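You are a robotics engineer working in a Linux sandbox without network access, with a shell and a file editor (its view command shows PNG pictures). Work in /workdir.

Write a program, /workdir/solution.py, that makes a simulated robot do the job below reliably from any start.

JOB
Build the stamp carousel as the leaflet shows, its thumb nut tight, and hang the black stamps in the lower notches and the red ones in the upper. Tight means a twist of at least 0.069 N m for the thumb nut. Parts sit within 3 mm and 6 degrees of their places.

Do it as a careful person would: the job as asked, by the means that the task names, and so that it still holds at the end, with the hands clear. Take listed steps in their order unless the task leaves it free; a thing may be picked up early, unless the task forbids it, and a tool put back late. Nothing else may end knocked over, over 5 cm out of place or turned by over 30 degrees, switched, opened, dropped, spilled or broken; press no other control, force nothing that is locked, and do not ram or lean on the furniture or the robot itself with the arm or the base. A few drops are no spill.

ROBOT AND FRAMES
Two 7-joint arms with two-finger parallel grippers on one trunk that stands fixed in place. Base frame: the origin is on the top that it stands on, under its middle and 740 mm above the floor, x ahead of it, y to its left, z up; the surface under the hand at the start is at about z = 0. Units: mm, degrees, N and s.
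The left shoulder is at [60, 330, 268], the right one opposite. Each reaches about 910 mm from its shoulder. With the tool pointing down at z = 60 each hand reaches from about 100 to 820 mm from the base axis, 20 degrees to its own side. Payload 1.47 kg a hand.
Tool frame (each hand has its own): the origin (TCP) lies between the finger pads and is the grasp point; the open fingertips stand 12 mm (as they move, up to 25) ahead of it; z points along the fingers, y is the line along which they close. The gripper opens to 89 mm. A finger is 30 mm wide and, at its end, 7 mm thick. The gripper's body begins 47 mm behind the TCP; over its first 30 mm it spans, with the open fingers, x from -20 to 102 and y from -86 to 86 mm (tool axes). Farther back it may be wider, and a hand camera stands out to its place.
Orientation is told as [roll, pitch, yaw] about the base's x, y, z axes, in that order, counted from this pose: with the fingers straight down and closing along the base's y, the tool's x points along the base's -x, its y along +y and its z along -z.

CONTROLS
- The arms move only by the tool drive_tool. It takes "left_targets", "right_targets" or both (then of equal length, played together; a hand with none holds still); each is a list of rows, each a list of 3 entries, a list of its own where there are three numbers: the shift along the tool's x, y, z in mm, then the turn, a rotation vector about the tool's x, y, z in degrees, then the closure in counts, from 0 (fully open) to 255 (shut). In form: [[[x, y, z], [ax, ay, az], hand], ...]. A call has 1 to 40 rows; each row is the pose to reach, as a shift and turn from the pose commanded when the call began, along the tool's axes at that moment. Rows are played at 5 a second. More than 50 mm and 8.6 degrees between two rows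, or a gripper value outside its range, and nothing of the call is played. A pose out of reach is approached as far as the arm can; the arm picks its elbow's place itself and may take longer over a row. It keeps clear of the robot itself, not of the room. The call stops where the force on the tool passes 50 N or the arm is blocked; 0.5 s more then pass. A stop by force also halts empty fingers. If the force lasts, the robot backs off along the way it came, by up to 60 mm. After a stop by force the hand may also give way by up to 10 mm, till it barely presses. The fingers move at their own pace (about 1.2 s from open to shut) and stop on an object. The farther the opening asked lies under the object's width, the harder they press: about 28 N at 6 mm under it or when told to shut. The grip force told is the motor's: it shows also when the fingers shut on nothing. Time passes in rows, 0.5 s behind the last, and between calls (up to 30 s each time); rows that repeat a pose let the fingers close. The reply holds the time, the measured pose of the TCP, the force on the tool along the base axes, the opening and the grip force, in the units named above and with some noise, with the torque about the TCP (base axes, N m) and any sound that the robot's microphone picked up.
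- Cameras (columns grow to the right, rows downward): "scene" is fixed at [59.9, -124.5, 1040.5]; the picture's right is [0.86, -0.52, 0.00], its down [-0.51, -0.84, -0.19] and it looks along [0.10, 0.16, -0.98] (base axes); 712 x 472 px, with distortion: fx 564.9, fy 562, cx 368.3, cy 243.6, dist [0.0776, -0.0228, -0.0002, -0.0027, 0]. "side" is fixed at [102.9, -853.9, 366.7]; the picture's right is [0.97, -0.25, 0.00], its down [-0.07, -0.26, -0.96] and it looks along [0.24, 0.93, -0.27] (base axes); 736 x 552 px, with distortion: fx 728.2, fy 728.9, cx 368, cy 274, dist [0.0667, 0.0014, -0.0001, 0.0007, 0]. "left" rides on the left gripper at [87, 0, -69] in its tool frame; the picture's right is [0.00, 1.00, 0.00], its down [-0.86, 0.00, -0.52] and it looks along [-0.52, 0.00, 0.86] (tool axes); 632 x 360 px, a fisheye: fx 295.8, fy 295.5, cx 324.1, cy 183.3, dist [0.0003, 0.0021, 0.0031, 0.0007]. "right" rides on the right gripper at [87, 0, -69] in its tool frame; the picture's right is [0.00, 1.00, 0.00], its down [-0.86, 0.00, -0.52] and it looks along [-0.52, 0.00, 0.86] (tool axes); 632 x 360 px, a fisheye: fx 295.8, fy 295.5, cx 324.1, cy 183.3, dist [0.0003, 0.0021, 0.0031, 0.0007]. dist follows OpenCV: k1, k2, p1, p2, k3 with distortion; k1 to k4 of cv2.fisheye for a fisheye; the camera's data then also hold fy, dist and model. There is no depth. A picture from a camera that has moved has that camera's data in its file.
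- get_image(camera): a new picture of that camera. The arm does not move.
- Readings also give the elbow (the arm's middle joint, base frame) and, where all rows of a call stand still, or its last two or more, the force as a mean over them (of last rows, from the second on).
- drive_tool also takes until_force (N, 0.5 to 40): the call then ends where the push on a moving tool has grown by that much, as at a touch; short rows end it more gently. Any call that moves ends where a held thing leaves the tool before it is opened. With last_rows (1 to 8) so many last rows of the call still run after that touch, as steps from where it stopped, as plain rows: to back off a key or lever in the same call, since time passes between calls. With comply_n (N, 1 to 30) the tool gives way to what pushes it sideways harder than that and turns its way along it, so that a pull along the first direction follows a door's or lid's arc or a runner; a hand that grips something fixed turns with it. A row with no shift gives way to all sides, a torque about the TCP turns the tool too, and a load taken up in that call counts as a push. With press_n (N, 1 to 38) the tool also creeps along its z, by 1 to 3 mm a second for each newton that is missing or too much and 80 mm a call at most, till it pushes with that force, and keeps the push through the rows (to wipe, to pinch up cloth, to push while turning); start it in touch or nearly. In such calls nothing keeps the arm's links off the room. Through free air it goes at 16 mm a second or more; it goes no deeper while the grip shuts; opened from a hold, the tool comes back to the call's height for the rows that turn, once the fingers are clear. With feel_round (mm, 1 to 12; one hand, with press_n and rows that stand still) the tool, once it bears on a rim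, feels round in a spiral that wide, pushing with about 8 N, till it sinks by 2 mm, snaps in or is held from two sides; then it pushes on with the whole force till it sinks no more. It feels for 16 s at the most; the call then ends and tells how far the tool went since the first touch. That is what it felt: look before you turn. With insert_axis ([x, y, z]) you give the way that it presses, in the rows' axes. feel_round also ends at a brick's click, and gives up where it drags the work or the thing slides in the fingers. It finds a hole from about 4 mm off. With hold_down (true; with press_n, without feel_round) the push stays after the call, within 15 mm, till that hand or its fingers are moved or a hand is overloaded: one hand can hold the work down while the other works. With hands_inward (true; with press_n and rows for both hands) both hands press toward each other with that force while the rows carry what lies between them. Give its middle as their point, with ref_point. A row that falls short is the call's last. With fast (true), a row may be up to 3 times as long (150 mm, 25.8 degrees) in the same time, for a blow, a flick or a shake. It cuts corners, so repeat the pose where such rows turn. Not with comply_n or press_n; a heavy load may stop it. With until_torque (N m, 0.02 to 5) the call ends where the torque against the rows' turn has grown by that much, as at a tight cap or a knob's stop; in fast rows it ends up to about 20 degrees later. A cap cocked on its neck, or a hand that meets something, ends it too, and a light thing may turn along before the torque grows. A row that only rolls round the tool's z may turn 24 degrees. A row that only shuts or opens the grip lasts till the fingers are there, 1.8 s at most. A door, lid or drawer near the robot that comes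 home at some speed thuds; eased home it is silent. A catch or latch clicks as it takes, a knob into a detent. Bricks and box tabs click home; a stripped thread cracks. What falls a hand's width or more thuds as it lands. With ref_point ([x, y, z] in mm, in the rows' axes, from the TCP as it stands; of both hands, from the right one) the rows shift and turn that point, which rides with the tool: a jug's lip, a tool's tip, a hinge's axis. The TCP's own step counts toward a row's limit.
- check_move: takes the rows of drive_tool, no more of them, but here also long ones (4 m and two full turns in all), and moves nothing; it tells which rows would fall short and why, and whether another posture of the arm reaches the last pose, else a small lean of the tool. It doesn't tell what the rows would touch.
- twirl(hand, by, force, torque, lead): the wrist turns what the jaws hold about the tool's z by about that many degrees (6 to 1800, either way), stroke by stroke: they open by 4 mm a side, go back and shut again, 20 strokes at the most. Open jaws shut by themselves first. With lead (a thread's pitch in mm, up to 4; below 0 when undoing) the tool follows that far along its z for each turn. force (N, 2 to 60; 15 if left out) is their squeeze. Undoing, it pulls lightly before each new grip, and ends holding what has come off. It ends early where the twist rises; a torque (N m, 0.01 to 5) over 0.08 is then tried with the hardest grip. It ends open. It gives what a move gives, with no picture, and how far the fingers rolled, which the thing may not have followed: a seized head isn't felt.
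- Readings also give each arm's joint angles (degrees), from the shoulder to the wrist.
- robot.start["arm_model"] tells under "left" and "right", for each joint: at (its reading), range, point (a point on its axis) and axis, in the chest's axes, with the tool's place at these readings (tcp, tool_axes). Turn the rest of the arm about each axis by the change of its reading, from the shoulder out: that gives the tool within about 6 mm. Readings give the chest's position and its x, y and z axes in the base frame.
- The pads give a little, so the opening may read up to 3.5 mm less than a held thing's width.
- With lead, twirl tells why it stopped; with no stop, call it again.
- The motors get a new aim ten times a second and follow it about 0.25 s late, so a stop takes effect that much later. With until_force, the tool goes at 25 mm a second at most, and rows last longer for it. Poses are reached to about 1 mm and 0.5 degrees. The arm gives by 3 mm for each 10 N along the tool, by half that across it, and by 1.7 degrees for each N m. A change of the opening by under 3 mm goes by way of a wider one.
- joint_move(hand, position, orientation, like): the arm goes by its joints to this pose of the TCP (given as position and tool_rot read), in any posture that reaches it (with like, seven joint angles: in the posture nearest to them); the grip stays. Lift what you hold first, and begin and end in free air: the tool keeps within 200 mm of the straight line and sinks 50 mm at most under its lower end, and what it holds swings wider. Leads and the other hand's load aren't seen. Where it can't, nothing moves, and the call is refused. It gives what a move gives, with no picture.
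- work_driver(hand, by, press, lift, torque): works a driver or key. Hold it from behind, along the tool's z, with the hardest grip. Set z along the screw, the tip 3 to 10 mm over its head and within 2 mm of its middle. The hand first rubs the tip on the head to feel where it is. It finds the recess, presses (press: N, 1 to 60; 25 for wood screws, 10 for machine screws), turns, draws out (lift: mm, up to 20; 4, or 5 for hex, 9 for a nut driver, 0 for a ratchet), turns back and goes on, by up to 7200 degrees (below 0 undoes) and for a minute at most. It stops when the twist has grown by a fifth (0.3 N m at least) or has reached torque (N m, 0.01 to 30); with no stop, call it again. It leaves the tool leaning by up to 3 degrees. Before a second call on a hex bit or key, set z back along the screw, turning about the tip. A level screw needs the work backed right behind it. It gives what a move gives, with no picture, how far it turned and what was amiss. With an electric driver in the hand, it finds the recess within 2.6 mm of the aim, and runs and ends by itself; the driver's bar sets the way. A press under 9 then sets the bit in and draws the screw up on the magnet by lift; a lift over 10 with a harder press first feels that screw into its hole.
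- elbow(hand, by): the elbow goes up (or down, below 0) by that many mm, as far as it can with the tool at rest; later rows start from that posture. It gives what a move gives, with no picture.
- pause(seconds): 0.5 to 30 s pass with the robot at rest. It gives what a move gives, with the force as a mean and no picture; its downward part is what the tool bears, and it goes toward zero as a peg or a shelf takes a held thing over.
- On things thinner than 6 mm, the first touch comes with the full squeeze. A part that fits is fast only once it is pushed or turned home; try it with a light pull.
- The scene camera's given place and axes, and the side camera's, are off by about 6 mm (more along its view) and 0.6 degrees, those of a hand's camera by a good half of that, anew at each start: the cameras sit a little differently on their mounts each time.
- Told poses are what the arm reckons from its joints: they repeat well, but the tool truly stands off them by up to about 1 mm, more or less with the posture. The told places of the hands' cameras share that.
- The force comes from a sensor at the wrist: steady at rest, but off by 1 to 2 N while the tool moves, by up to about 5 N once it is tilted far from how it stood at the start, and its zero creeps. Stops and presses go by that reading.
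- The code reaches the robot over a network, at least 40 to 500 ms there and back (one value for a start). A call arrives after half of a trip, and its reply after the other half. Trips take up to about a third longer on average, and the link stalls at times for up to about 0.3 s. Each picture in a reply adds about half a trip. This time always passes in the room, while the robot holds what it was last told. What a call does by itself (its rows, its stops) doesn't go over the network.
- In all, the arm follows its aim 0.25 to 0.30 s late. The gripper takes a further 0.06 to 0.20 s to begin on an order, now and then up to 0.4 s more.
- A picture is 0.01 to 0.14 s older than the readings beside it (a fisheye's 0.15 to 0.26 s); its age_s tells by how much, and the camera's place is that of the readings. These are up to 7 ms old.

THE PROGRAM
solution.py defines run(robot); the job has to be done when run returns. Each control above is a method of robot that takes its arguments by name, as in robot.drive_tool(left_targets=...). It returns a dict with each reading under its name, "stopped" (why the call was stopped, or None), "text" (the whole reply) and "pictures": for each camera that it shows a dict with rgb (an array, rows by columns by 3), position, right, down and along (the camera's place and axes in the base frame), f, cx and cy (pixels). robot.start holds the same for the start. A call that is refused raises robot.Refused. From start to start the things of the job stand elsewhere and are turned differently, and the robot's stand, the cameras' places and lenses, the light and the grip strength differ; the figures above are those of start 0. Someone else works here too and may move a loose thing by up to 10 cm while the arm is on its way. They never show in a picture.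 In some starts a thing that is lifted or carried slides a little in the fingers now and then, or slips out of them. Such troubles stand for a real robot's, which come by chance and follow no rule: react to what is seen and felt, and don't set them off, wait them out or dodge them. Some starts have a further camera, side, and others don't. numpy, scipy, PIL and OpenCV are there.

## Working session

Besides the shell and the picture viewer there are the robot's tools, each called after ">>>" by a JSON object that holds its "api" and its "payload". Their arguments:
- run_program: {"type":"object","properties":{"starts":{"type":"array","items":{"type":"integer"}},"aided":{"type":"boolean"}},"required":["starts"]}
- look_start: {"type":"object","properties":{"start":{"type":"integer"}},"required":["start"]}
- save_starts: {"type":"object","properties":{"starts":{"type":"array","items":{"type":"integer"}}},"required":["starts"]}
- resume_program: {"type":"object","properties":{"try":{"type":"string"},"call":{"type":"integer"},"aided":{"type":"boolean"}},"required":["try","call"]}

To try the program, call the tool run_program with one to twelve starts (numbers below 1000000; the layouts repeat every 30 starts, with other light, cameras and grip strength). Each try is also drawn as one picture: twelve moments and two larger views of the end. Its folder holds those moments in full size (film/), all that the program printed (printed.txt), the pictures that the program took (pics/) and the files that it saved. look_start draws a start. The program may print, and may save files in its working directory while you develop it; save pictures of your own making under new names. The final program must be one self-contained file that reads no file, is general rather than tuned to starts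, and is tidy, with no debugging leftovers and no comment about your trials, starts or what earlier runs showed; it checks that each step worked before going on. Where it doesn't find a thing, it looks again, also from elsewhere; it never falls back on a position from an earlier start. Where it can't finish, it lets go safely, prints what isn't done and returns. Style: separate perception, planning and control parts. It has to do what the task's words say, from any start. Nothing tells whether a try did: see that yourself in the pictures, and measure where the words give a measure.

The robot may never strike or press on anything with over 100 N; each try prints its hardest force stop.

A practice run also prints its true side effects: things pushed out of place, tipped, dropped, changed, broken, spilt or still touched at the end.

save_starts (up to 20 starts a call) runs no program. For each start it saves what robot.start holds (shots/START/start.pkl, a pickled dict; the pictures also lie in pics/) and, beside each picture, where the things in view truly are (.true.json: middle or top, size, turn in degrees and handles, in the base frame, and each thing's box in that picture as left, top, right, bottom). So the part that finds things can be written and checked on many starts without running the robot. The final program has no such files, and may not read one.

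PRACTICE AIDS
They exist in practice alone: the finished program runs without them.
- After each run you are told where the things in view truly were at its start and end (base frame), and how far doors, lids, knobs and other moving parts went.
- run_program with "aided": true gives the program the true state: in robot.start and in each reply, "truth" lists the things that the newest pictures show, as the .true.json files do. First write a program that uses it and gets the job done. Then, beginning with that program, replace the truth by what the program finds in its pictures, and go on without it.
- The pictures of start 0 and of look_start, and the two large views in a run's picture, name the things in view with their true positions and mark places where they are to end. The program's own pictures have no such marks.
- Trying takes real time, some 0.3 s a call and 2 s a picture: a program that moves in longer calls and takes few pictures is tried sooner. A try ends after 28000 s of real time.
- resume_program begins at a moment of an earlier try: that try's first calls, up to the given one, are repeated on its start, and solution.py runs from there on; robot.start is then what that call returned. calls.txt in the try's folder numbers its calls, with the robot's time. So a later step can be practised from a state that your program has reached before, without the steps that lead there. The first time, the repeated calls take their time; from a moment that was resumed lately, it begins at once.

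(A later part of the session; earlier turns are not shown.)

```bash
cd /workdir && wc -l src/*.py && cat src/a_models.py
```

```text
  407 src/a_models.py
  468 src/b_vision.py
  401 src/c_planning.py
  156 src/d_control.py
  520 src/e_job.py
 1952 total
"""Builds the stamp carousel and hangs its stamps.

Units are mm, degrees and N, in the robot's base frame unless a name says otherwise.
The file has five parts: models, perception, planning, control and the job itself.
"""
import itertools
from dataclasses import dataclass, field, replace

import cv2
import numpy as np
from scipy.ndimage import binary_closing, binary_erosion, binary_opening, distance_transform_edt, label
from scipy.spatial.transform import Rotation

# ======================================================================================
# Models: geometry, the parts and the hand
# ======================================================================================

UP = np.array([0.0, 0.0, 1.0])
DARK, WHITE, RED, WOOD, STEEL, BRASS, GREY = MATERIALS = range(7)
BOARD_TOP = 8.0
UPRIGHT = 3.0   # a part that leans less than this counts as standing


def norm(v):
    return np.linalg.norm(v, axis=-1)


def unit(v):
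    return v / np.maximum(norm(v), 1e-9)[..., None]


def dot(a, b):
    return (a * b).sum(-1)


def wrap(angle, period=360.0):
    return (angle + period / 2) % period - period / 2


def heading(azimuth):
    a = np.radians(azimuth)
    return np.stack([np.cos(a), np.sin(a), 0 * a], -1)


def azimuth_of(v):
    return np.degrees(np.arctan2(v[..., 1], v[..., 0]))


def rotation(vector):
    return Rotation.from_rotvec(vector, degrees=True).as_matrix()


def leaning(azimuth, lean):
    """Axes whose z leans from the vertical toward the azimuth."""
    return rotation(UP * azimuth) @ rotation([0, lean, 0])


class Shape:
    """A part in its own frame: origin in the middle of its underside, z along its axis.

    pieces: convex bodies of revolution, each a material and (radius, height) corners.
    marks: round patches that face up or down, each (material, radius, height, facing);
        with a radius below zero the material lies outside the circle.
    notches: (count, radius of their inner ends), cut into the first piece.
    rests: the ways it can lie besides upright, each (lean of its axis, height of its middle).
    """
    SPACING = 2.5

    def __init__(self, name, pieces, marks=(), notches=None, rests=()):
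        self.name, self.notches, self.rests = name, notches, rests
        self.materials = np.array([material for material, _ in pieces])
        self.bounds = np.array([(max(r for r, _ in corners), corners[0][1], corners[-1][1])
                                for _, corners in pieces], float)
        self.radius, self.height = self.bounds[:, 0].max(), self.bounds[:, 2].max()
        creases, sides, faces = [], [], []
        for index, (material, corners) in enumerate(pieces):
            line = np.array([(0, corners[0][1]), *corners, (0, corners[-1][1])], float)
            steps = np.diff(line, axis=0)
            normals = unit(steps[:, ::-1] * [1, -1])
            faces.append(np.resize(np.c_[normals, dot(normals, line[1:])][1:-1], (3, 3)))
            if notches and index == 0:
                creases += self._notched_rim(*self.bounds[0], material)
                continue
            for k in range(1, len(line) - 1):
                creases += self._ring(*line[k], normals[k - 1], normals[k], material, index)
            for start, step, normal in zip(line[1:-2], steps[1:-1], normals[1:-1]):
                sides += [[*(start + t * step), *normal, material, index]
                          for t in self._spread(norm(step))]
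        for material, radius, height, facing in marks:
            index = abs(self.bounds[:, 2 if facing > 0 else 1] - height).argmin()
            creases += self._ring(radius, height, (0, facing), (0, 0), material, index)
        self.creases, self.sides, self.faces = np.array(creases), np.array(sides), np.array(faces)
        round_about = heading(np.arange(0, 360, 45))
        self.skin = np.vstack([self.creases[::2, :3], *(round_about * r + UP * z for r, z in self.sides[1::3, :2])])

    def _spread(self, length, least=1):
        count = max(least, round(length / self.SPACING))
        return (np.arange(count) + 0.5) / count

    def _ring(self, radius, height, below, above, material, piece):
        """Crease rows: point, tangent, outward way, the two face normals, material, piece."""
        rows = []
        for out in heading(360 * self._spread(2 * np.pi * min(radius, 30), 12)):
            first, second = (out * r + UP * z for r, z in (below, above))
            outward = first + second if any(above) else out
            rows.append([*(out * radius + UP * height), *np.cross(UP, out), *outward,
                         *first, *second, material, piece])
        return rows

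    def _notched_rim(self, radius, bottom, top, material):
        count, inner = self.notches
        mouth = np.degrees(np.arcsin(NOTCH_MOUTH / 2 / radius))
        throat = np.sqrt(radius ** 2 - NOTCH_MOUTH ** 2 / 4) - NOTCH_LEAD
        half = NOTCH_WIDTH / 2
        corners = np.vstack([radius * heading(-mouth), [throat, -half, 0], [inner, -half, 0],
                             [inner, half, 0], [throat, half, 0],
                             radius * heading(np.linspace(mouth, 360 / count - mouth, 11))])
        rows = []
        for k in range(count):
            line = corners @ rotation(UP * 360 * k / count).T
            for start, step in zip(line, np.diff(line, axis=0)):
                out = unit(np.cross(step, UP))
                for t in self._spread(norm(step) * 0.7):
                    for height, face in ((bottom, -UP), (top, UP)):
                        rows.append([*(start + t * step + UP * height), *unit(step),
                                     *out, *face, 0, 0, 0, material, 0])
        return rows

    def outline(self, eye):
        """Outline seen from a point: points, outward normals, materials and pieces."""
        c = self.creases
        sight = eye - c[:, :3]
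        c = c[(dot(c[:, 9:12], sight) > 0) != (dot(c[:, 12:15], sight) > 0)]
        normals = unit(np.cross(c[:, 3:6], eye - c[:, :3]))
        found = [np.c_[c[:, :3], normals * np.sign(dot(normals, c[:, 6:9]))[:, None], c[:, 15:]]]
        r, z, nr, nz = self.sides[:, :4].T
        cosine = (r - nz * (eye[2] - z) / nr) / max(norm(eye[:2]), 1e-6)
        s = self.sides[abs(cosine) < 1]
        for sign in (-1, 1):
            out = heading(azimuth_of(eye) + sign * np.degrees(np.arccos(cosine[abs(cosine) < 1])))
            found.append(np.c_[out * s[:, :1] + UP * s[:, 1:2],
                               out * s[:, 2:3] + UP * s[:, 3:4], s[:, 4:]])
        found = np.vstack(found)
        return found[:, :3], found[:, 3:6], found[:, 6].astype(int), found[:, 7].astype(int)


def stamp_shape(name, colour, base, rest):
    return Shape(name, [(WOOD, [(base - 0.6, 0), (base - 0.1, 11.2), (7, 17)]),
                        (WOOD, [(7, 17), (4.4, 22)]), (WOOD, [(4.4, 22), (4.4, 46)]),
                        (colour, [(11.2, 46), (11.6, 60), (9.4, 63.2), (3.2, 65.3)])],
                 marks=[(BRASS, 3.2, 65.3, 1)], rests=[rest])


def disc_shape(name, radius, notches):
    return Shape(name, [(WHITE, [(radius, 0), (radius, 3.9)]), (WHITE, [(12, 4), (12, 18)])],
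                 marks=[(DARK, 5.1, 18, 1)], notches=notches,
                 rests=[(lean, 9 + radius * np.radians(lean)) for lean in (5, 12, 21)])


NOTCH_WIDTH, NOTCH_MOUTH, NOTCH_LEAD = 11.6, 17.0, 5.0
FOOT = Shape('foot', [(GREY, [(63.6, 1), (63.6, 7.2), (10, 18)]), (STEEL, [(5, 18), (5, 184)]),
                      (STEEL, [(3.3, 184), (3.0, 198.5)])])
SLEEVE = Shape('sleeve', [(STEEL, [(9, 0), (9, 65)])],
               marks=[(DARK, 5.1, 65, 1), (WHITE, -5.1, 65, 1), (STEEL, 9, 65, 1)], rests=[(90, 9)])
LARGE_DISC = disc_shape('large disc', 82.8, (6, 63))
SMALL_DISC = disc_shape('small disc', 50.8, (4, 32))
NUT = Shape('thumb nut', [(DARK, [(9, 0), (9, 20.5)]), (DARK, [(15.3, 20.5), (15.5, 32.3), (13.5, 34.4)])],
            rests=[(74, 14), (180, 17.2)])
BLACK_STAMP = stamp_shape('black stamp', DARK, 18, (97, 15))
RED_STAMP = stamp_shape('red stamp', RED, 13, (91.5, 12.3))
PEG = Shape('peg', [(WOOD, [(5, 0), (5, 13)])])
MAST = Shape('mast', [(DARK, [(49, 0), (49, 88)]), (DARK, [(24, 88), (24, 500)])])
BRACKET = Shape('bracket', [(DARK, [(38, 86), (38, 113)])])
ARM_BASE = Shape('arm base', [(WHITE, [(66, 0), (66, 12)]), (WHITE, [(48, 12), (48, 150)])])

# The leaflet: what goes on the foot's post, in order, and which stamps hang in which disc.
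STACK = [SLEEVE, LARGE_DISC, SLEEVE, SMALL_DISC, NUT]
STAMPS_OF = {LARGE_DISC: BLACK_STAMP, SMALL_DISC: RED_STAMP}
PARTS = {FOOT: 1, LARGE_DISC: 1, SMALL_DISC: 1, RED_STAMP: 4, BLACK_STAMP: 6, NUT: 1, SLEEVE: 2}
FOOT_SEAT, PLATE_TOP, KNOB_BOTTOM, NECK_RADIUS, THREAD_PITCH = 18.0, 4.0, 46.0, 4.8, 1.25


@dataclass(eq=False)
class Thing:
    """A part at a place: its origin and its axes (as columns)."""
    shape: Shape
    origin: np.ndarray
    axes: np.ndarray

    @property
    def axis(self):
        return self.axes[:, 2]

    @property
    def yaw(self):
        return azimuth_of(self.axes[:, 0])

    @property
    def middle(self):
        return self.at(self.shape.height / 2)

    @property
    def lean(self):
        return np.degrees(np.arccos(np.clip(self.axis[2], -1, 1)))

    @property
    def on_end(self):
        return abs(self.lean - 90) > 90 - UPRIGHT

    @property
    def lying(self):
        return abs(self.lean - 90) < 45

    @property
    def skin(self):
        """Points on its edges and sides."""
        return self.origin + self.shape.skin @ self.axes.T

    def at(self, height):
        return self.origin + self.axis * height

    def local(self, points):
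        return (points - self.origin) @ self.axes

    def moved(self, shift, turn=(0, 0, 0)):
        """The same part, shifted and turned about its middle."""
        turn = rotation(turn)
        return Thing(self.shape, self.middle + shift + turn @ (self.origin - self.middle),
                     turn @ self.axes)

    def within(self, origin, axes):
        """The same part, told in another frame."""
        return Thing(self.shape, (self.origin - origin) @ axes, axes.T @ self.axes)

    def carried(self, origin, axes):
        """Where the part is when the frame that it is told in has this place."""
        return Thing(self.shape, origin + axes @ self.origin, axes @ self.axes)

    def become(self, other):
        self.origin, self.axes = other.origin, other.axes


# What stands on the table of the robot itself.
STAND = [Thing(shape, np.array([x, y, 0.0]), np.eye(3))
         for shape, x, y in ((MAST, 0, 0), (BRACKET, 46, 0), (ARM_BASE, 60, 330), (ARM_BASE, 60, -330))]
MAP_STEP = 4.0
MAP = np.mgrid[-100:800:MAP_STEP, -700:700:MAP_STEP, 0:1][..., 0].transpose(1, 2, 0)


@dataclass
class Board:
    """The wooden board that the parts stand on; its first axis runs along its length."""
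    centre: np.ndarray
    axes: np.ndarray
    half: np.ndarray
    verge: np.ndarray = None   # for each point of the map, how far it is outside the bare table

    def off_table(self, points):
        """How far the points lie outside the bare table round the board (below zero: inside)."""
        cells = ((points - MAP[0, 0])[:, :2] / MAP_STEP).round().astype(int)
        return self.verge[tuple(cells.clip(0, np.subtract(self.verge.shape, 1)).T)]

    def beyond(self, points):
        """How far the points lie outside the board's edge (below zero: inside)."""
        return (abs((points - self.centre) @ self.axes)[..., :2] - self.half).max(-1)

    def place(self, along, across=0.0):
        return self.centre + self.axes @ [along, across, 0]

    def grid(self, step, margin=0.0):
        along, across = (np.arange(-h - margin, h + margin + 1e-6, step) for h in self.half)
        flat = np.array([(a, b, 0) for a in along for b in across])
        return self.centre + flat @ self.axes.T


def distance_to(thing, points):
    """Distance of the points from the thing, leaving its notches and bore aside (below zero: inside)."""
    local = thing.local(points)[..., None, :]
    r, z, (radius, bottom, top) = norm(local[..., :2]), local[..., 2], thing.shape.bounds.T
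    out, along = r - radius, np.maximum(bottom - z, z - top)
    distance = np.hypot(np.maximum(out, 0), np.maximum(along, 0)) + np.minimum(np.maximum(out, along), 0)
    for outward, upward, offset in thing.shape.faces.transpose(1, 2, 0):
        distance = np.maximum(distance, r * outward + z * upward - offset)
    return distance.min(-1)


@dataclass
class World:
    """What is known of the table. A notch is a disc's shape and a number."""
    board: Board
    loose: list = field(default_factory=list)
    tower: list = field(default_factory=list)
    hung: dict = field(default_factory=dict)
    pegs: list = field(default_factory=list)
    letdowns: list = field(default_factory=list)   # where a part seemed to be but could not be taken

    @property
    def post(self):
        return self.tower[0].origin

    @property
    def carousel(self):
        return [*self.tower, *self.hung.values()]

    @property
    def discs(self):
        return {thing.shape: thing for thing in self.tower if thing.shape.notches}

    @property
    def landmark(self):
        """The part of the carousel that shows best where it stands."""
        return self.discs.get(LARGE_DISC, self.tower[0])

    @property
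    def notches(self):
        return [(shape, k) for shape in self.discs for k in range(shape.notches[0])]

    def things(self, *but):
        return [thing for thing in (*self.carousel, *self.loose) if thing not in but]

    def misses(self, thing):
        """How often the part could not be taken where it now seems to be."""
        return sum(old.shape is thing.shape and norm(old.middle - thing.middle) < 15 for old in self.letdowns)

    def missing(self, shape):
        return max(PARTS[shape] - sum(thing.shape is shape for thing in self.things()), 0)

    def move_carousel(self, landmark):
        """Moves the whole carousel so that its landmark comes to the given place."""
        origin, axes = self.landmark.origin, self.landmark.axes
        for thing in self.carousel:
            thing.become(thing.within(origin, axes).carried(landmark.origin, landmark.axes))

    def next_seat(self, yaw=0.0):
        """The next part of the stack, as it will sit on the post."""
        level = FOOT_SEAT + sum(thing.shape.height for thing in self.tower[1:])
        return Thing(STACK[len(self.tower) - 1], self.post + UP * level, leaning(yaw, 0))

    def seat_in(self, notch):
        """A stamp as it hangs in the notch; its yaw points out of the notch."""
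        disc, (count, inner) = self.discs[notch[0]], notch[0].notches
        out = disc.yaw + 360 * notch[1] / count
        origin = disc.at(PLATE_TOP - KNOB_BOTTOM) + heading(out) * (inner + NECK_RADIUS)
        return Thing(STAMPS_OF[disc.shape], origin, leaning(out, 0))


def tool_axes(pose):
    """A pose is x, y, z, azimuth, tilt: the fingers lean by tilt toward the azimuth and close level."""
    ahead, tilt = heading(pose[..., 3]), np.radians(pose[..., 4:])
    y, z = np.cross(UP, ahead), ahead * np.sin(tilt) - UP * np.cos(tilt)
    return np.stack([np.cross(y, z), y, z], -1)


def fingertip(gap):
    return np.interp(gap, [30, 45, 65, 89], [25, 23, 19, 12])


def finger_hulls(gap):
    """Corners, in the tool's frame, of the convex bodies that hide part of the hand camera's view."""
    pad = [(x, y, z) for x in (-15, 15) for y, z in ((-0.5, 1.5), (9, 1.5), (-0.5, -60), (19, -40))]
    link = [(x, y, z) for x in (-15, 18) for y, z in ((3, -45), (19, -45), (0, -80), (55, -80))]
    return [(np.array(hull) + [0, gap / 2, fingertip(gap)]) * [1, side, 1]
            for hull in (pad, link) for side in (-1, 1)]


def hand_balls(gap):
    """Balls (x, y, z, radius in the tool's frame) that cover the hand with a little to spare."""
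    finger = np.array([(-9, 3.5, -6, 6), (0, 3.5, -6, 6), (9, 3.5, -6, 6), (-8, 5, -18, 8), (8, 5, -18, 8),
                       (-6, 8, -32, 11), (6, 8, -32, 11), (0, 14, -50, 19)]) + [0, gap / 2, fingertip(gap), 0]
    half = np.vstack([finger, [(0, 42 + gap / 4, -66, 24), (0, 25, -68, 25), (0, 10, -105, 45), (-42, 8, -94, 24)]])
    middle = [(0, 0, -68, 25), (87, 0, -69, 22), (70, 0, -88, 18), (52, 0, -106, 18),
              (0, 0, -140, 45), (0, 0, -190, 60), (0, 0, -250, 60)]
    return np.vstack([half, half * [1, -1, 1, 1], middle])


class Chain:
    """An arm's joints, from the robot's own description."""

    def __init__(self, model, chest, sign):
        self.sign, self.readings, self.limits = sign, np.array(model['at']), np.array(model['range'])
        self.points, self.axes = np.array(model['point']) + chest, unit(np.array(model['axis']))
        self.tcp, self.tool = np.array(model['tcp']) + chest, np.array(model['tool_axes']).T

    def azimuth(self, joints):
        """The tool's azimuth, roughly, counting whole turns."""
        return self.sign * (180 - joints[0] + joints[6])

    def forward(self, joints):
        turn, shift, points, axes = np.eye(3), np.zeros(3), [], []
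        for point, axis, step in zip(self.points, self.axes, rotation(self.axes * (joints - self.readings)[:, None])):
            points.append(turn @ point + shift)
            axes.append(turn @ axis)
            turn, shift = turn @ step, shift + turn @ (point - step @ point)
        return turn @ self.tcp + shift, turn @ self.tool, np.array(points), np.array(axes)

    def posture(self, pose):
        """Joint angles for the pose with the elbow upright."""
        axes, free = tool_axes(pose), [0, 1, 3, 4, 5, 6]
        first = -self.sign * azimuth_of(pose[:3] - 200 * axes[:, 2] - self.points[0])
        joints = np.array([first, 0, 0, 110, 0, 70, self.sign * pose[3] - 180 + first])
        for _ in range(40):
            tcp, tool, points, spins = self.forward(joints)
            error = np.r_[(pose[:3] - tcp) / 200, Rotation.from_matrix(axes @ tool.T).as_rotvec()]
            slope = np.vstack([np.cross(spins, tcp - points).T / 200, spins.T])[:, free]
            step = slope.T @ np.linalg.solve(slope @ slope.T + 1e-3 * np.eye(6), error)
            joints[free] += np.degrees(step).clip(-12, 12)
        return joints.clip(*self.limits.T)
```

```bash
cd /workdir && cat src/c_planning.py
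```

```text
# ======================================================================================
# Planning: grips, free places and clear paths
# ======================================================================================

SAFE_HEIGHT = 330.0
POST_TOP = BOARD_TOP + FOOT.height
LEAST_TILT, MOST_TILT = -60.0, 48.0
SIGNS = {'left': 1, 'right': -1}

# Each arm's way out of the other's reach, from beside the board to its parking place.
WAY_OUT = {'left': np.array([(400, 330, 350, 120, 0), (370, 867, 350, 120, 0), (-200, 780, 380, 240, 0)], float),
           'right': np.array([(400, -330, 350, -120, 0), (370, -867, 350, -120, 0)], float)}


@dataclass
class Grip:
    """How a part is held for mounting. The tilt keeps the palm clear of the post and the discs."""
    side: str
    azimuth: float   # where the hand likes to point
    tilt: float
    height: float    # of the gripped point on the part's axis
    width: float
    pad: tuple       # that point's place in the tool's frame
    sag: float       # how far the part may slide down unseen

    @property
    def opening(self):
        return opening_round(self.width)

    def grasp(self, azimuth):
        return Grasp(azimuth, self.tilt, self.pad, self.height, self.width, self.opening)


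GRIPS = {SLEEVE: Grip('left', 250, 40, 47, 18, (-2, 0, 12), 30),
         LARGE_DISC: Grip('left', 240, 35, 12, 24, (9.6, 0, 20.8), 8),
         SMALL_DISC: Grip('left', 255, 5, 13, 24, (0, 0, 18), 8),
         NUT: Grip('right', -215, 0, 28, 31, (0, 0, 18), 8),
         BLACK_STAMP: Grip('right', -180, 15, 56, 24, (3, 0, 18), 8),
         RED_STAMP: Grip('right', -180, 15, 56, 24, (3, 0, 18), 8)}


STRAIGHT_UP = (UP * 40,)


@dataclass
class Grasp:
    """A way to take a part. A makeshift hold is good for moving it aside and no more."""
    azimuth: float
    tilt: float
    pad: tuple
    height: float
    width: float
    opening: float
    makeshift: bool = False
    way: tuple = STRAIGHT_UP   # the shifts by which the hand leaves with the part, and comes to it

    def pose(self, thing):
        return pose_for(np.array(self.pad), thing.at(self.height), self.azimuth, self.tilt)

    def approach(self, thing):
        """The poses from a look from above down to the grasp."""
        height = thing.skin[:, 2].max() + 110 if self.way is STRAIGHT_UP else SAFE_HEIGHT - 50
        above = np.r_[(thing.middle + self.way[-1])[:2], height, self.azimuth, np.clip(self.tilt, -10, 10)]
        grasp = self.pose(thing)
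        return [above, *(shifted(grasp, shift) for shift in self.way[::-1]), grasp]


def opening_round(width):
    return float(np.clip(width + 21, 45, 89))


def pose_for(tool_point, point, azimuth, tilt):
    """The pose that brings a point of the tool to a point in the room."""
    turned = np.array([0, 0, 0, azimuth, tilt], float)
    return np.r_[point - tool_axes(turned) @ tool_point, azimuth, tilt]


def shifted(pose, shift):
    return pose + np.r_[shift, 0, 0]


def raised(pose, by):
    return shifted(pose, UP * by)


def at_height(pose, height):
    return raised(pose, height - pose[2])


def backed_off(pose, by):
    return shifted(pose, -by * tool_axes(pose)[:, 2])


def righting_tilt(held):
    """The tool's tilt at which the held part stands upright."""
    return np.degrees(np.arctan2(-held.axis[0], -held.axis[2]))


def upright_pose(held, origin, azimuth):
    return pose_for(held.origin, origin, azimuth, righting_tilt(held))


def spread(poses, step, turn):
    """Poses along the path after its first, at most step mm and turn degrees apart."""
    path = []
    for a, b in zip(poses, poses[1:]):
        count = int(max(norm((b - a)[:3]) / step, norm((b - a)[3:]) / turn)) + 1
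        path.extend(np.linspace(a, b, count + 1)[1:])


def azimuths(side, near, through=None, period=15):
    """The azimuths that the wrist allows, a period apart, the nearest first."""
    through = near if through is None else through
    every = through + period * np.arange(-720 // period, 720 // period)
    return sorted(every[abs(SIGNS[side] * every - 135) <= 195], key=lambda azimuth: abs(azimuth - near))


def clearance(world, poses, gap, held=None, but=None, verge=0.0):
    """The least room along the path for the hand and what it holds; below zero they touch.

    Whatever stands round the bare table counts as a steep slope that begins verge mm beyond it.
    The part given as but is no obstacle.
    """
    path = np.vstack([poses[0], *spread(poses, 8, 4)])
    balls = hand_balls(gap)
    if held is not None:
        balls = np.vstack([balls, np.c_[held.skin, np.full(len(held.skin), 6.0)]])
    points = path[:, None, :3] + balls[:, :3] @ tool_axes(path).transpose(0, 2, 1)
    points, radii = points.reshape(-1, 3), np.tile(balls[:, 3], len(path))
    height = points[:, 2]
    floor = np.where(world.board.beyond(points) < 5, BOARD_TOP, 0)
    slope = np.maximum((height - 1.5 * (world.board.off_table(points) - verge)) / 1.8, height - 255)
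    room = (np.minimum(height - floor, slope) - radii).min()
    for thing in [*world.things(but), *world.pegs, *STAND]:
        near = norm(points - thing.middle) - radii < thing.shape.radius + thing.shape.height / 2 + 10
        if near.any():
            room = min(room, (distance_to(thing, points[near]) - radii[near]).min())
    return room


def detours(start, goal, post):
    """Level ways between two poses: straight, and round the post either way."""
    yield []
    (first, last), (begin, end) = zip(*[(norm((p[:3] - post)[:2]), azimuth_of(p[:3] - post)) for p in (start, goal)])
    short = wrap(end - begin)
    for sweep, facing in itertools.product((short, short - np.copysign(360, short)), (False, True)):
        way = []
        for share in np.linspace(0, 1, int(abs(sweep) / 25) + 2):
            pose = start + share * (goal - start)
            pose[:2] = (post + heading(begin + share * sweep) * max(135, first + share * (last - first)))[:2]
            if facing:
                pose[3] = goal[3] - (1 - share) * sweep
            way.append(pose)
        yield way


def routes(world, start, goal, gap, held=None):
    """Clear paths to the goal: up, across and down. Low ones come first, so that nothing can fall far."""
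    lowest, options, least = max(start[2], goal[2]), [], min(clearance(world, [start], gap, held) - 0.5, 0)
    for height in np.arange(lowest, max(lowest, SAFE_HEIGHT) + 30, 30):
        a, b = at_height(start, height), at_height(goal, height)
        for way in detours(a, b, world.post) if world.tower and held is not None else [[]]:
            length = norm(np.diff([a, *way, b], axis=0)).sum()
            options.append((height + length / 8, [a, a, *way, b, b, goal]))
    for _, route in sorted(options, key=lambda option: option[0]):
        if clearance(world, route, gap, held) > least and clearance(world, route[2:], gap, held) > 0:
            yield route


def ways_up(world, trail, gap, shoulder):
    """Ways for the hand from the end of its trail into free air, the clear ones first.

    It rises where it is, after backing off, or after going back along the trail; a stretched arm draws in as it rises.
    """
    pose, blocked = trail[-1], []
    least = min(clearance(world, [pose], gap), 0) - 1
    for way in ([pose], [pose, backed_off(pose, 55)], *(trail[:-k - 1:-1] for k in range(2, len(trail) + 1))):
        top = at_height(way[-1], SAFE_HEIGHT)
        for end in (top, shifted(top, 80 * unit((shoulder - top[:3]) * [1, 1, 0]))):
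            if clearance(world, [*way, end], gap) > least:
                yield [*way, end]
            else:
                blocked.append([*way, end])
    yield from blocked


def mounting_grasps(thing):
    grip = GRIPS[thing.shape]
    return [grip.grasp(azimuth) for azimuth in azimuths(grip.side, grip.azimuth) if thing.lean < UPRIGHT]


def pad_point(thing, height, tilt, aside=0.0):
    """The point of the pads that meets the part's axis at that height with the fingertips off the ground."""
    depth = 6.5 if thing.shape.notches else np.clip(thing.at(height)[2] - thing.skin[:, 2].min() - 3, 7, 11)
    x, t = np.clip(9.6 * np.clip(tilt / 35, -1, 1) + aside, -12, 12), np.radians(tilt)
    return x, 0, 25 - (depth - (15 * np.sign(t) - x) * np.sin(t)) / np.cos(t)


def moving_grasps(thing, side):
    """Ways to take a part by its proper grip however it lies; first those from which it can be stood up."""
    grip, near = GRIPS[thing.shape], SIGNS[side] * 190
    ways = azimuths(side, near, period=30) if thing.on_end else azimuths(side, near, azimuth_of(thing.axis), 180)
    leans = [np.degrees(np.arctan2(thing.axis @ heading(azimuth), thing.axis[2])) for azimuth in ways]
    options = [(azimuth, righting - lean) for righting in (grip.tilt, 42, -57)
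               for azimuth, lean in zip(ways, leans) if -58 < righting - lean < 43]
    options += [(azimuth, tilt) for tilt in ((40, -55) if thing.lean > 150 else (0, 25, -25)) for azimuth in ways]
    return [Grasp(azimuth, tilt, pad_point(thing, grip.height, tilt), grip.height, grip.width, grip.opening)
            for azimuth, tilt in options]


def pinch(thing, azimuth, tilt, height, aside):
    """A makeshift hold near that height of the part's axis, opened just enough for what comes between the fingers."""
    x, _, z = pad_point(thing, height, tilt, aside)
    local = (thing.skin - thing.at(height)) @ tool_axes(np.array([0, 0, 0, azimuth, tilt]))
    between = local[abs(local[:, 0] + x) < 20, 1]
    width = np.ptp(between)
    return Grasp(azimuth, tilt, (x, width / 2 - between.max(), z), height, width, min(width + 14, 89), makeshift=True)


def makeshift_grasps(thing, side):
    """Any hold on a small part: across or along it, or between the two, at either end or in the middle."""
    heights = [GRIPS[thing.shape].height, *((6, thing.shape.height / 2) if thing.lying else ())]
    swings = () if thing.shape.notches else (0, 90, 20, -20, 70, -70, 45, -45)
    for aside, swing, tilt in itertools.product((0, -10, 10), swings, (0, 25, -25, 12, -12, 39, -42, -55)):
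        for azimuth in azimuths(side, SIGNS[side] * 190, azimuth_of(thing.axis) + swing, 180):
            yield from (pinch(thing, azimuth, tilt, height, aside) for height in heights)


def ways_out(world, thing):
    """The ways by which a loose part comes free of the carousel and the mast: straight up, or a little up and outward."""
    def room(shifts):
        return np.array([distance_to(other, thing.skin[::2] + shifts[:, None]).min() for other in world.carousel + STAND])

    out = min(((thing.middle - centre) * [1, 1, 0] for centre in (world.post, STAND[0].origin)), key=norm)
    ways = [(UP * lift, UP * lift + heading(azimuth_of(out) + aside) * (150 - norm(out)))
            for lift in (6, 26) for aside in (0, -25, 25) if 20 < norm(out) < 130]
    least = np.minimum(room(np.zeros((1, 3))), 0) - 1.5
    return [way for way in (STRAIGHT_UP, *ways)
            if (room(spread([0 * UP, *way, way[-1] + UP * 200], 5, 1)) > least).all()]


def clear_grasps(world, thing, grasps):
    """Those of the grasps that the open hand can come to and shut in, each with its way in and out."""
    ways = ways_out(world, thing) if thing in world.loose else [STRAIGHT_UP]
    for grasp in grasps:
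        but, verge = (None, 8) if grasp.makeshift else (thing, 0)
        stages = (grasp.opening, but), ((grasp.opening + grasp.width) / 2, thing), (grasp.width, thing)
        if all(clearance(world, [grasp.pose(thing)], gap, None, passed, verge) > -0.5 for gap, passed in stages):
            for way in ways:
                path = replace(grasp, way=way).approach(thing)
                if clearance(world, [at_height(path[0], SAFE_HEIGHT), *path], grasp.opening, None, but, verge) > -0.5:
                    yield replace(grasp, way=way)
                    break


def neighbours(world, thing):
    """The part itself and the loose parts that may be in a hand's way to it, the nearest first."""
    gaps = {other: distance_to(other, thing.skin).min() for other in world.loose if other is not thing}
    return [thing, *sorted((other for other in gaps if gaps[other] < 90), key=gaps.get)]


def free_spots(world, shape, near):
    """Roomy places on the board, away from the carousel and not far from a point; the best first."""
    spots = world.board.grid(10, -35)
    room = np.min([norm((spots[:, None] - thing.skin[::4])[..., :2]).min(1)
                   for thing in [*world.things(), *world.pegs]], axis=0) - shape.radius
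    usable = (room > 12) & (norm(spots - world.post) > 160)
    worth = np.minimum(room, 90) - 0.1 * norm(spots - near) - 0.3 * np.maximum(world.board.beyond(spots) + 90, 0)
    chosen = []
    for spot in spots[usable][np.argsort(-worth[usable])]:
        if len(chosen) < 8 and all(norm(spot - other) > 50 for other in chosen):
            chosen.append(spot)
    return chosen


def resting_poses(world, held, side, start, gap, as_it_lay):
    """Poses that set the held part on a free spot: upright if the hand can, else lying handily."""
    tilt, near = start[4] if as_it_lay else righting_tilt(held), start[3]
    if not LEAST_TILT <= tilt <= MOST_TILT:
        lying = np.copysign(held.shape.rests[0][0], tilt)
        tilt, near = np.clip(tilt - lying, LEAST_TILT, 42), SIGNS[side] * (30 if lying > 0 else 210)
    for spot, azimuth in itertools.product(free_spots(world, held.shape, start[:3]), azimuths(side, near, period=30)):
        pose = pose_for(held.middle, spot, azimuth, tilt)
        balls = hand_balls(0)[:3]
        lowest = min(held.carried(pose[:3], tool_axes(pose)).skin[:, 2].min(),
                     (pose[2] + balls[:, :3] @ tool_axes(pose)[2] - balls[:, 3]).min())
        pose = raised(pose, BOARD_TOP - lowest)
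        if clearance(world, [at_height(pose, SAFE_HEIGHT), raised(pose, 1)], opening_round(gap)) > 0:
            yield pose


def drawn_out(world, thing):
    """The level shift that takes a held part out from between the discs; none for a part on the post."""
    out = (thing.middle - world.post) * [1, 1, 0]
    return unit(out) * max(LARGE_DISC.radius + 30 - norm(out), 0) * (norm(out) > 20)


def notch_yaw(world):
    """Where a notch of each disc is to point: along the board, and above one of the lower disc's."""
    along = azimuth_of(world.board.axes[:, 0])
    return along - turn_to(world.landmark, along)


def turn_to(thing, yaw):
    """The least turn that points one of the part's notches, if it has any, toward the yaw."""
    return wrap(yaw - thing.yaw, 360 / thing.shape.notches[0]) if thing.shape.notches else 0.0


def poses_on_post(world, held, yaw):
    """Poses that seat the held part on the post; a disc gets a notch toward the yaw."""
    grip, seat = GRIPS[held.shape], world.next_seat().origin
    ways = azimuths(grip.side, -110 if held.shape is NUT else grip.azimuth)
    if held.shape.notches:
        ways = azimuths(grip.side, grip.azimuth, yaw - yaw_in_hand(held), 360 // held.shape.notches[0])
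    for azimuth in ways:
        pose = upright_pose(held, seat, azimuth)
        if clearance(world, [over_post(pose, seat, held.shape), pose], grip.opening) > -2:
            yield pose


def yaw_in_hand(held):
    """The held part's yaw when it is upright and the tool's azimuth is zero."""
    return held.carried(np.zeros(3), tool_axes(upright_pose(held, np.zeros(3), 0))).yaw


def over_post(pose, seat, shape):
    return raised(pose, POST_TOP + 15 + GRIPS[shape].sag - seat[2])


# A stamp comes to its notch from this far out, with the disc at the middle of its neck.
ENTRY_OUT, ENTRY_UP, RELEASE_GAP = 45.0, 12.0, 40.0


def entry_of(seat):
    return seat.origin + heading(seat.yaw) * ENTRY_OUT + UP * ENTRY_UP


def poses_at_notch(world, held, notch, near):
    """Poses at the notch's entry and at its end, the hand facing the post as nearly as it can."""
    seat = world.seat_in(notch)
    for aside in (0, -15, 15, -30, 30):
        for azimuth in azimuths('right', near, seat.yaw + 180 + aside, 360):
            poses = [upright_pose(held, origin, azimuth) for origin in (entry_of(seat), seat.origin)]
            if clearance(world, poses, RELEASE_GAP) > 0:
                yield poses


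def askew(world, notch):
    """Whether the stamp in the notch hangs short of its end."""
    seat = world.seat_in(notch)
    return seat.local(world.hung[notch].origin)[0] > 2.0


def in_the_way(world, notch):
    """The loose parts that a stamp would meet on its way into the notch."""
    seat = world.seat_in(notch)
    swept = np.vstack([seat.skin + shift for shift in np.linspace(0, entry_of(seat) - seat.origin, 6)])
    return [thing for thing in world.loose if distance_to(thing, swept).min() < 12]


def poses_above(point, side, height=290.0):
    """Poses from which the hand camera sees the table round a point from three sides."""
    return [np.r_[point[:2], height, SIGNS[side] * azimuth, -10] for azimuth in (110, 190, 270)]


def close_poses(board, side):
    """Low and slanting looks at a hand's half of the board, which show how its camera sits."""
    sign = SIGNS[side]
    return [np.r_[board.place(sign * along)[:2], height, sign * azimuth, tilt]
            for along, height, azimuth, tilt in ((105, 150, 265, 35), (235, 135, 235, 0), (190, 135, 160, 20))]


def poses_round_carousel(post, side):
    """Slanting looks at the carousel from three sides, which reach under its discs."""
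    return [np.r_[(post - heading(azimuth) * 130)[:2], 190, azimuth, 25]
            for azimuth in SIGNS[side] * np.array([270.0, 180.0, 90.0])]


def stations(board):
    """Points to look round for a lost part: along the board, then beside it."""
    return [board.place(along, across) for along, across in
            ((-220, 0), (0, 0), (220, 0), (-400, 0), (400, 0), *itertools.product((-260, 0, 260), (-170, 170)))]


def places_near(centre, radius):
    return MAP[norm((MAP - centre)[..., :2]) < radius]


def resting_places(world, centre, radius):
    """Where a part's underside can be near a point: on the board, the bare table, a disc or the post."""
    flat = places_near(centre, radius)
    outside = world.board.beyond(flat)
    places = [flat[outside < 8] + UP * BOARD_TOP, flat[(outside > -8) & (world.board.off_table(flat) < 5)]]
    for disc in (thing for thing in world.things() if thing.shape.notches):
        places.append(flat[norm((flat - disc.origin)[:, :2]) < disc.shape.radius] + UP * disc.at(PLATE_TOP)[2])
    if 0 < len(world.tower) < len(STACK):
        places.append(world.post + UP * FOOT.bounds[1:, 2:])
    return np.vstack(places)
```

```bash
cd /workdir && cat src/d_control.py
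```

```text
# ======================================================================================
# Control: one arm with its gripper, force sensor and camera
# ======================================================================================

class Setback(Exception):
    """A step did not go as planned."""


class Arm:
    """Every move is reckoned from the measured pose, and is checked against it afterwards."""

    def __init__(self, robot, side):
        self.robot, self.side, self.reply = robot, side, robot.start
        self.chain = Chain(robot.start['arm_model'][side], robot.start['chest position'], SIGNS[side])
        self.camera = HandCamera(robot.start['pictures'][side], self.position, self.axes)
        self.opening, self.held, self.makeshift = 89.0, None, False

    def reading(self, name):
        return np.array(self.reply[f'{self.side}_{name}'], float)

    @property
    def position(self):
        return self.reading('position')

    @property
    def axes(self):
        return Rotation.from_euler('xyz', self.reading('tool_rot'), degrees=True).as_matrix() * [-1, 1, -1]

    @property
    def pose(self):
        _, y, z = self.axes.T
        rough = self.chain.azimuth(self.reading('joint angles'))
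        azimuth = rough + wrap(azimuth_of(y) - 90 - rough)
        return np.r_[self.position, azimuth, np.degrees(np.arctan2(z @ heading(azimuth), -z[2]))]

    @property
    def gap(self):
        return float(self.reading('finger_gap'))

    @property
    def load(self):
        """The held part in the base frame."""
        return self.held.carried(self.position, self.axes)

    def _targets(self, path=None, still=0):
        closure = int(np.clip(round((88.8 - self.opening) / 0.349), 0, 255))
        rows = [[[0, 0, 0], [0, 0, 0], closure]] * still
        for pose in () if path is None else path:
            turn = Rotation.from_matrix(self.axes.T @ tool_axes(pose)).as_rotvec(degrees=True)
            rows.append([((pose[:3] - self.position) @ self.axes).tolist(), turn.tolist(), closure])
        return {f'{self.side}_targets': rows}

    def _call(self, control, **arguments):
        """Runs a control and tells whether it was stopped."""
        try:
            self.reply = control(**arguments)
        except self.robot.Refused as refusal:
            raise Setback(f'a move was refused: {refusal}') from None
        if self.held is not None and ('left the tool' in (self.reply['stopped'] or '') or not self.grips(self.held)):
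            name, self.held = self.held.shape.name, None
            raise Setback(f'the {name} slipped out of the fingers')
        return bool(self.reply['stopped'])

    def grips(self, thing):
        return self.gap > 5 if self.makeshift else abs(self.gap - GRIPS[thing.shape].width) < 4

    def _expect(self, pose):
        error = self.pose - pose
        if norm(error[:3]) > 6 or norm(wrap(error[3:])) > 4:
            raise Setback(f'the {self.side} hand did not get where it was sent')

    def reaches(self, poses):
        path = spread([self.pose, *poses], 150, 45)
        try:
            return 'every row is in reach' in self.robot.check_move(**self._targets(path[:40]))['text']
        except self.robot.Refused:
            return False

    def move(self, *poses, step=40):
        """Goes through the poses in free air."""
        path = spread([self.pose, *poses], step, 8)
        for part in np.array_split(path, -(-len(path) // 40)):
            self._call(self.robot.drive_tool, **self._targets(part))
            self._expect(part[-1])

    def hop(self, pose):
        """Goes to a high pose by the joints, which brings the elbow back upright."""
        angles = Rotation.from_matrix(tool_axes(pose) * [-1, 1, -1]).as_euler('xyz', degrees=True)
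        try:
            self._call(self.robot.joint_move, hand=self.side, position=pose[:3].tolist(),
                       orientation=angles.tolist(), like=self.chain.posture(pose).tolist())
        except Setback:
            if not self.reaches([pose]):
                return False
            self.move(pose)
        return True

    def touch(self, pose, force):
        """Goes slowly toward the pose and tells whether something stopped it.

        The sensor errs while the tool moves, so a stop counts only if it comes again at the same place.
        """
        for attempt in range(5):
            before = self.position
            if not self._call(self.robot.drive_tool, **self._targets(spread([self.pose, pose], 10, 4)),
                              until_force=force):
                self._expect(pose)
                return False
            if attempt and norm(self.position - before) < 1.5:
                break
        return True

    def feel_for_hole(self, radius):
        self._call(self.robot.drive_tool, **self._targets(still=3), press_n=4, feel_round=radius,
                   insert_axis=(-UP @ self.axes).tolist())

    def rest(self):
        self._call(self.robot.pause, seconds=0.5)

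    def look(self, board):
        self.rest()
        picture = self.robot.get_image(camera=self.side)['pictures'][self.side]
        return self.camera.view(picture, self.position, self.axes, self.gap, board)

    def set_opening(self, opening):
        self.held, self.makeshift = None, False
        if abs(opening - self.opening) > 1:
            self.opening = opening
            self._call(self.robot.drive_tool, **self._targets(still=3))

    def grasp(self, thing, grasp):
        """Shuts the fingers on the part, which they draw to their middle."""
        self.set_opening(0 if grasp.makeshift else GRIPS[thing.shape].width - 7)
        self.makeshift = grasp.makeshift
        if not self.grips(thing):
            raise Setback(f'the fingers did not find the {thing.shape.name}')
        held = thing.within(self.position, self.axes)
        self.held = held.moved([0, -held.at(grasp.height)[1], 0])

    def twirl(self, degrees, torque):
        """Screws on what is between the fingers and tells whether the twist rose to the torque."""
        self.held = None
        stopped = self._call(self.robot.twirl, hand=self.side, by=degrees, force=15, torque=torque, lead=THREAD_PITCH)
        self.opening = self.gap
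        return stopped

    def twist(self, torque):
        """Turns the held nut on in small steps and tells whether it bore the torque twice running."""
        self.rest()
        slack, borne = self.reading('torque')[2], [0.0]
        while len(borne) < 12 and min(borne[-2:]) < torque:
            self._call(self.robot.drive_tool, **self._targets([self.pose - [0, 0, 0, 2.5, 0]] * 3))
            borne.append(self.reading('torque')[2] - slack)
        return min(borne[-2:]) >= torque
```

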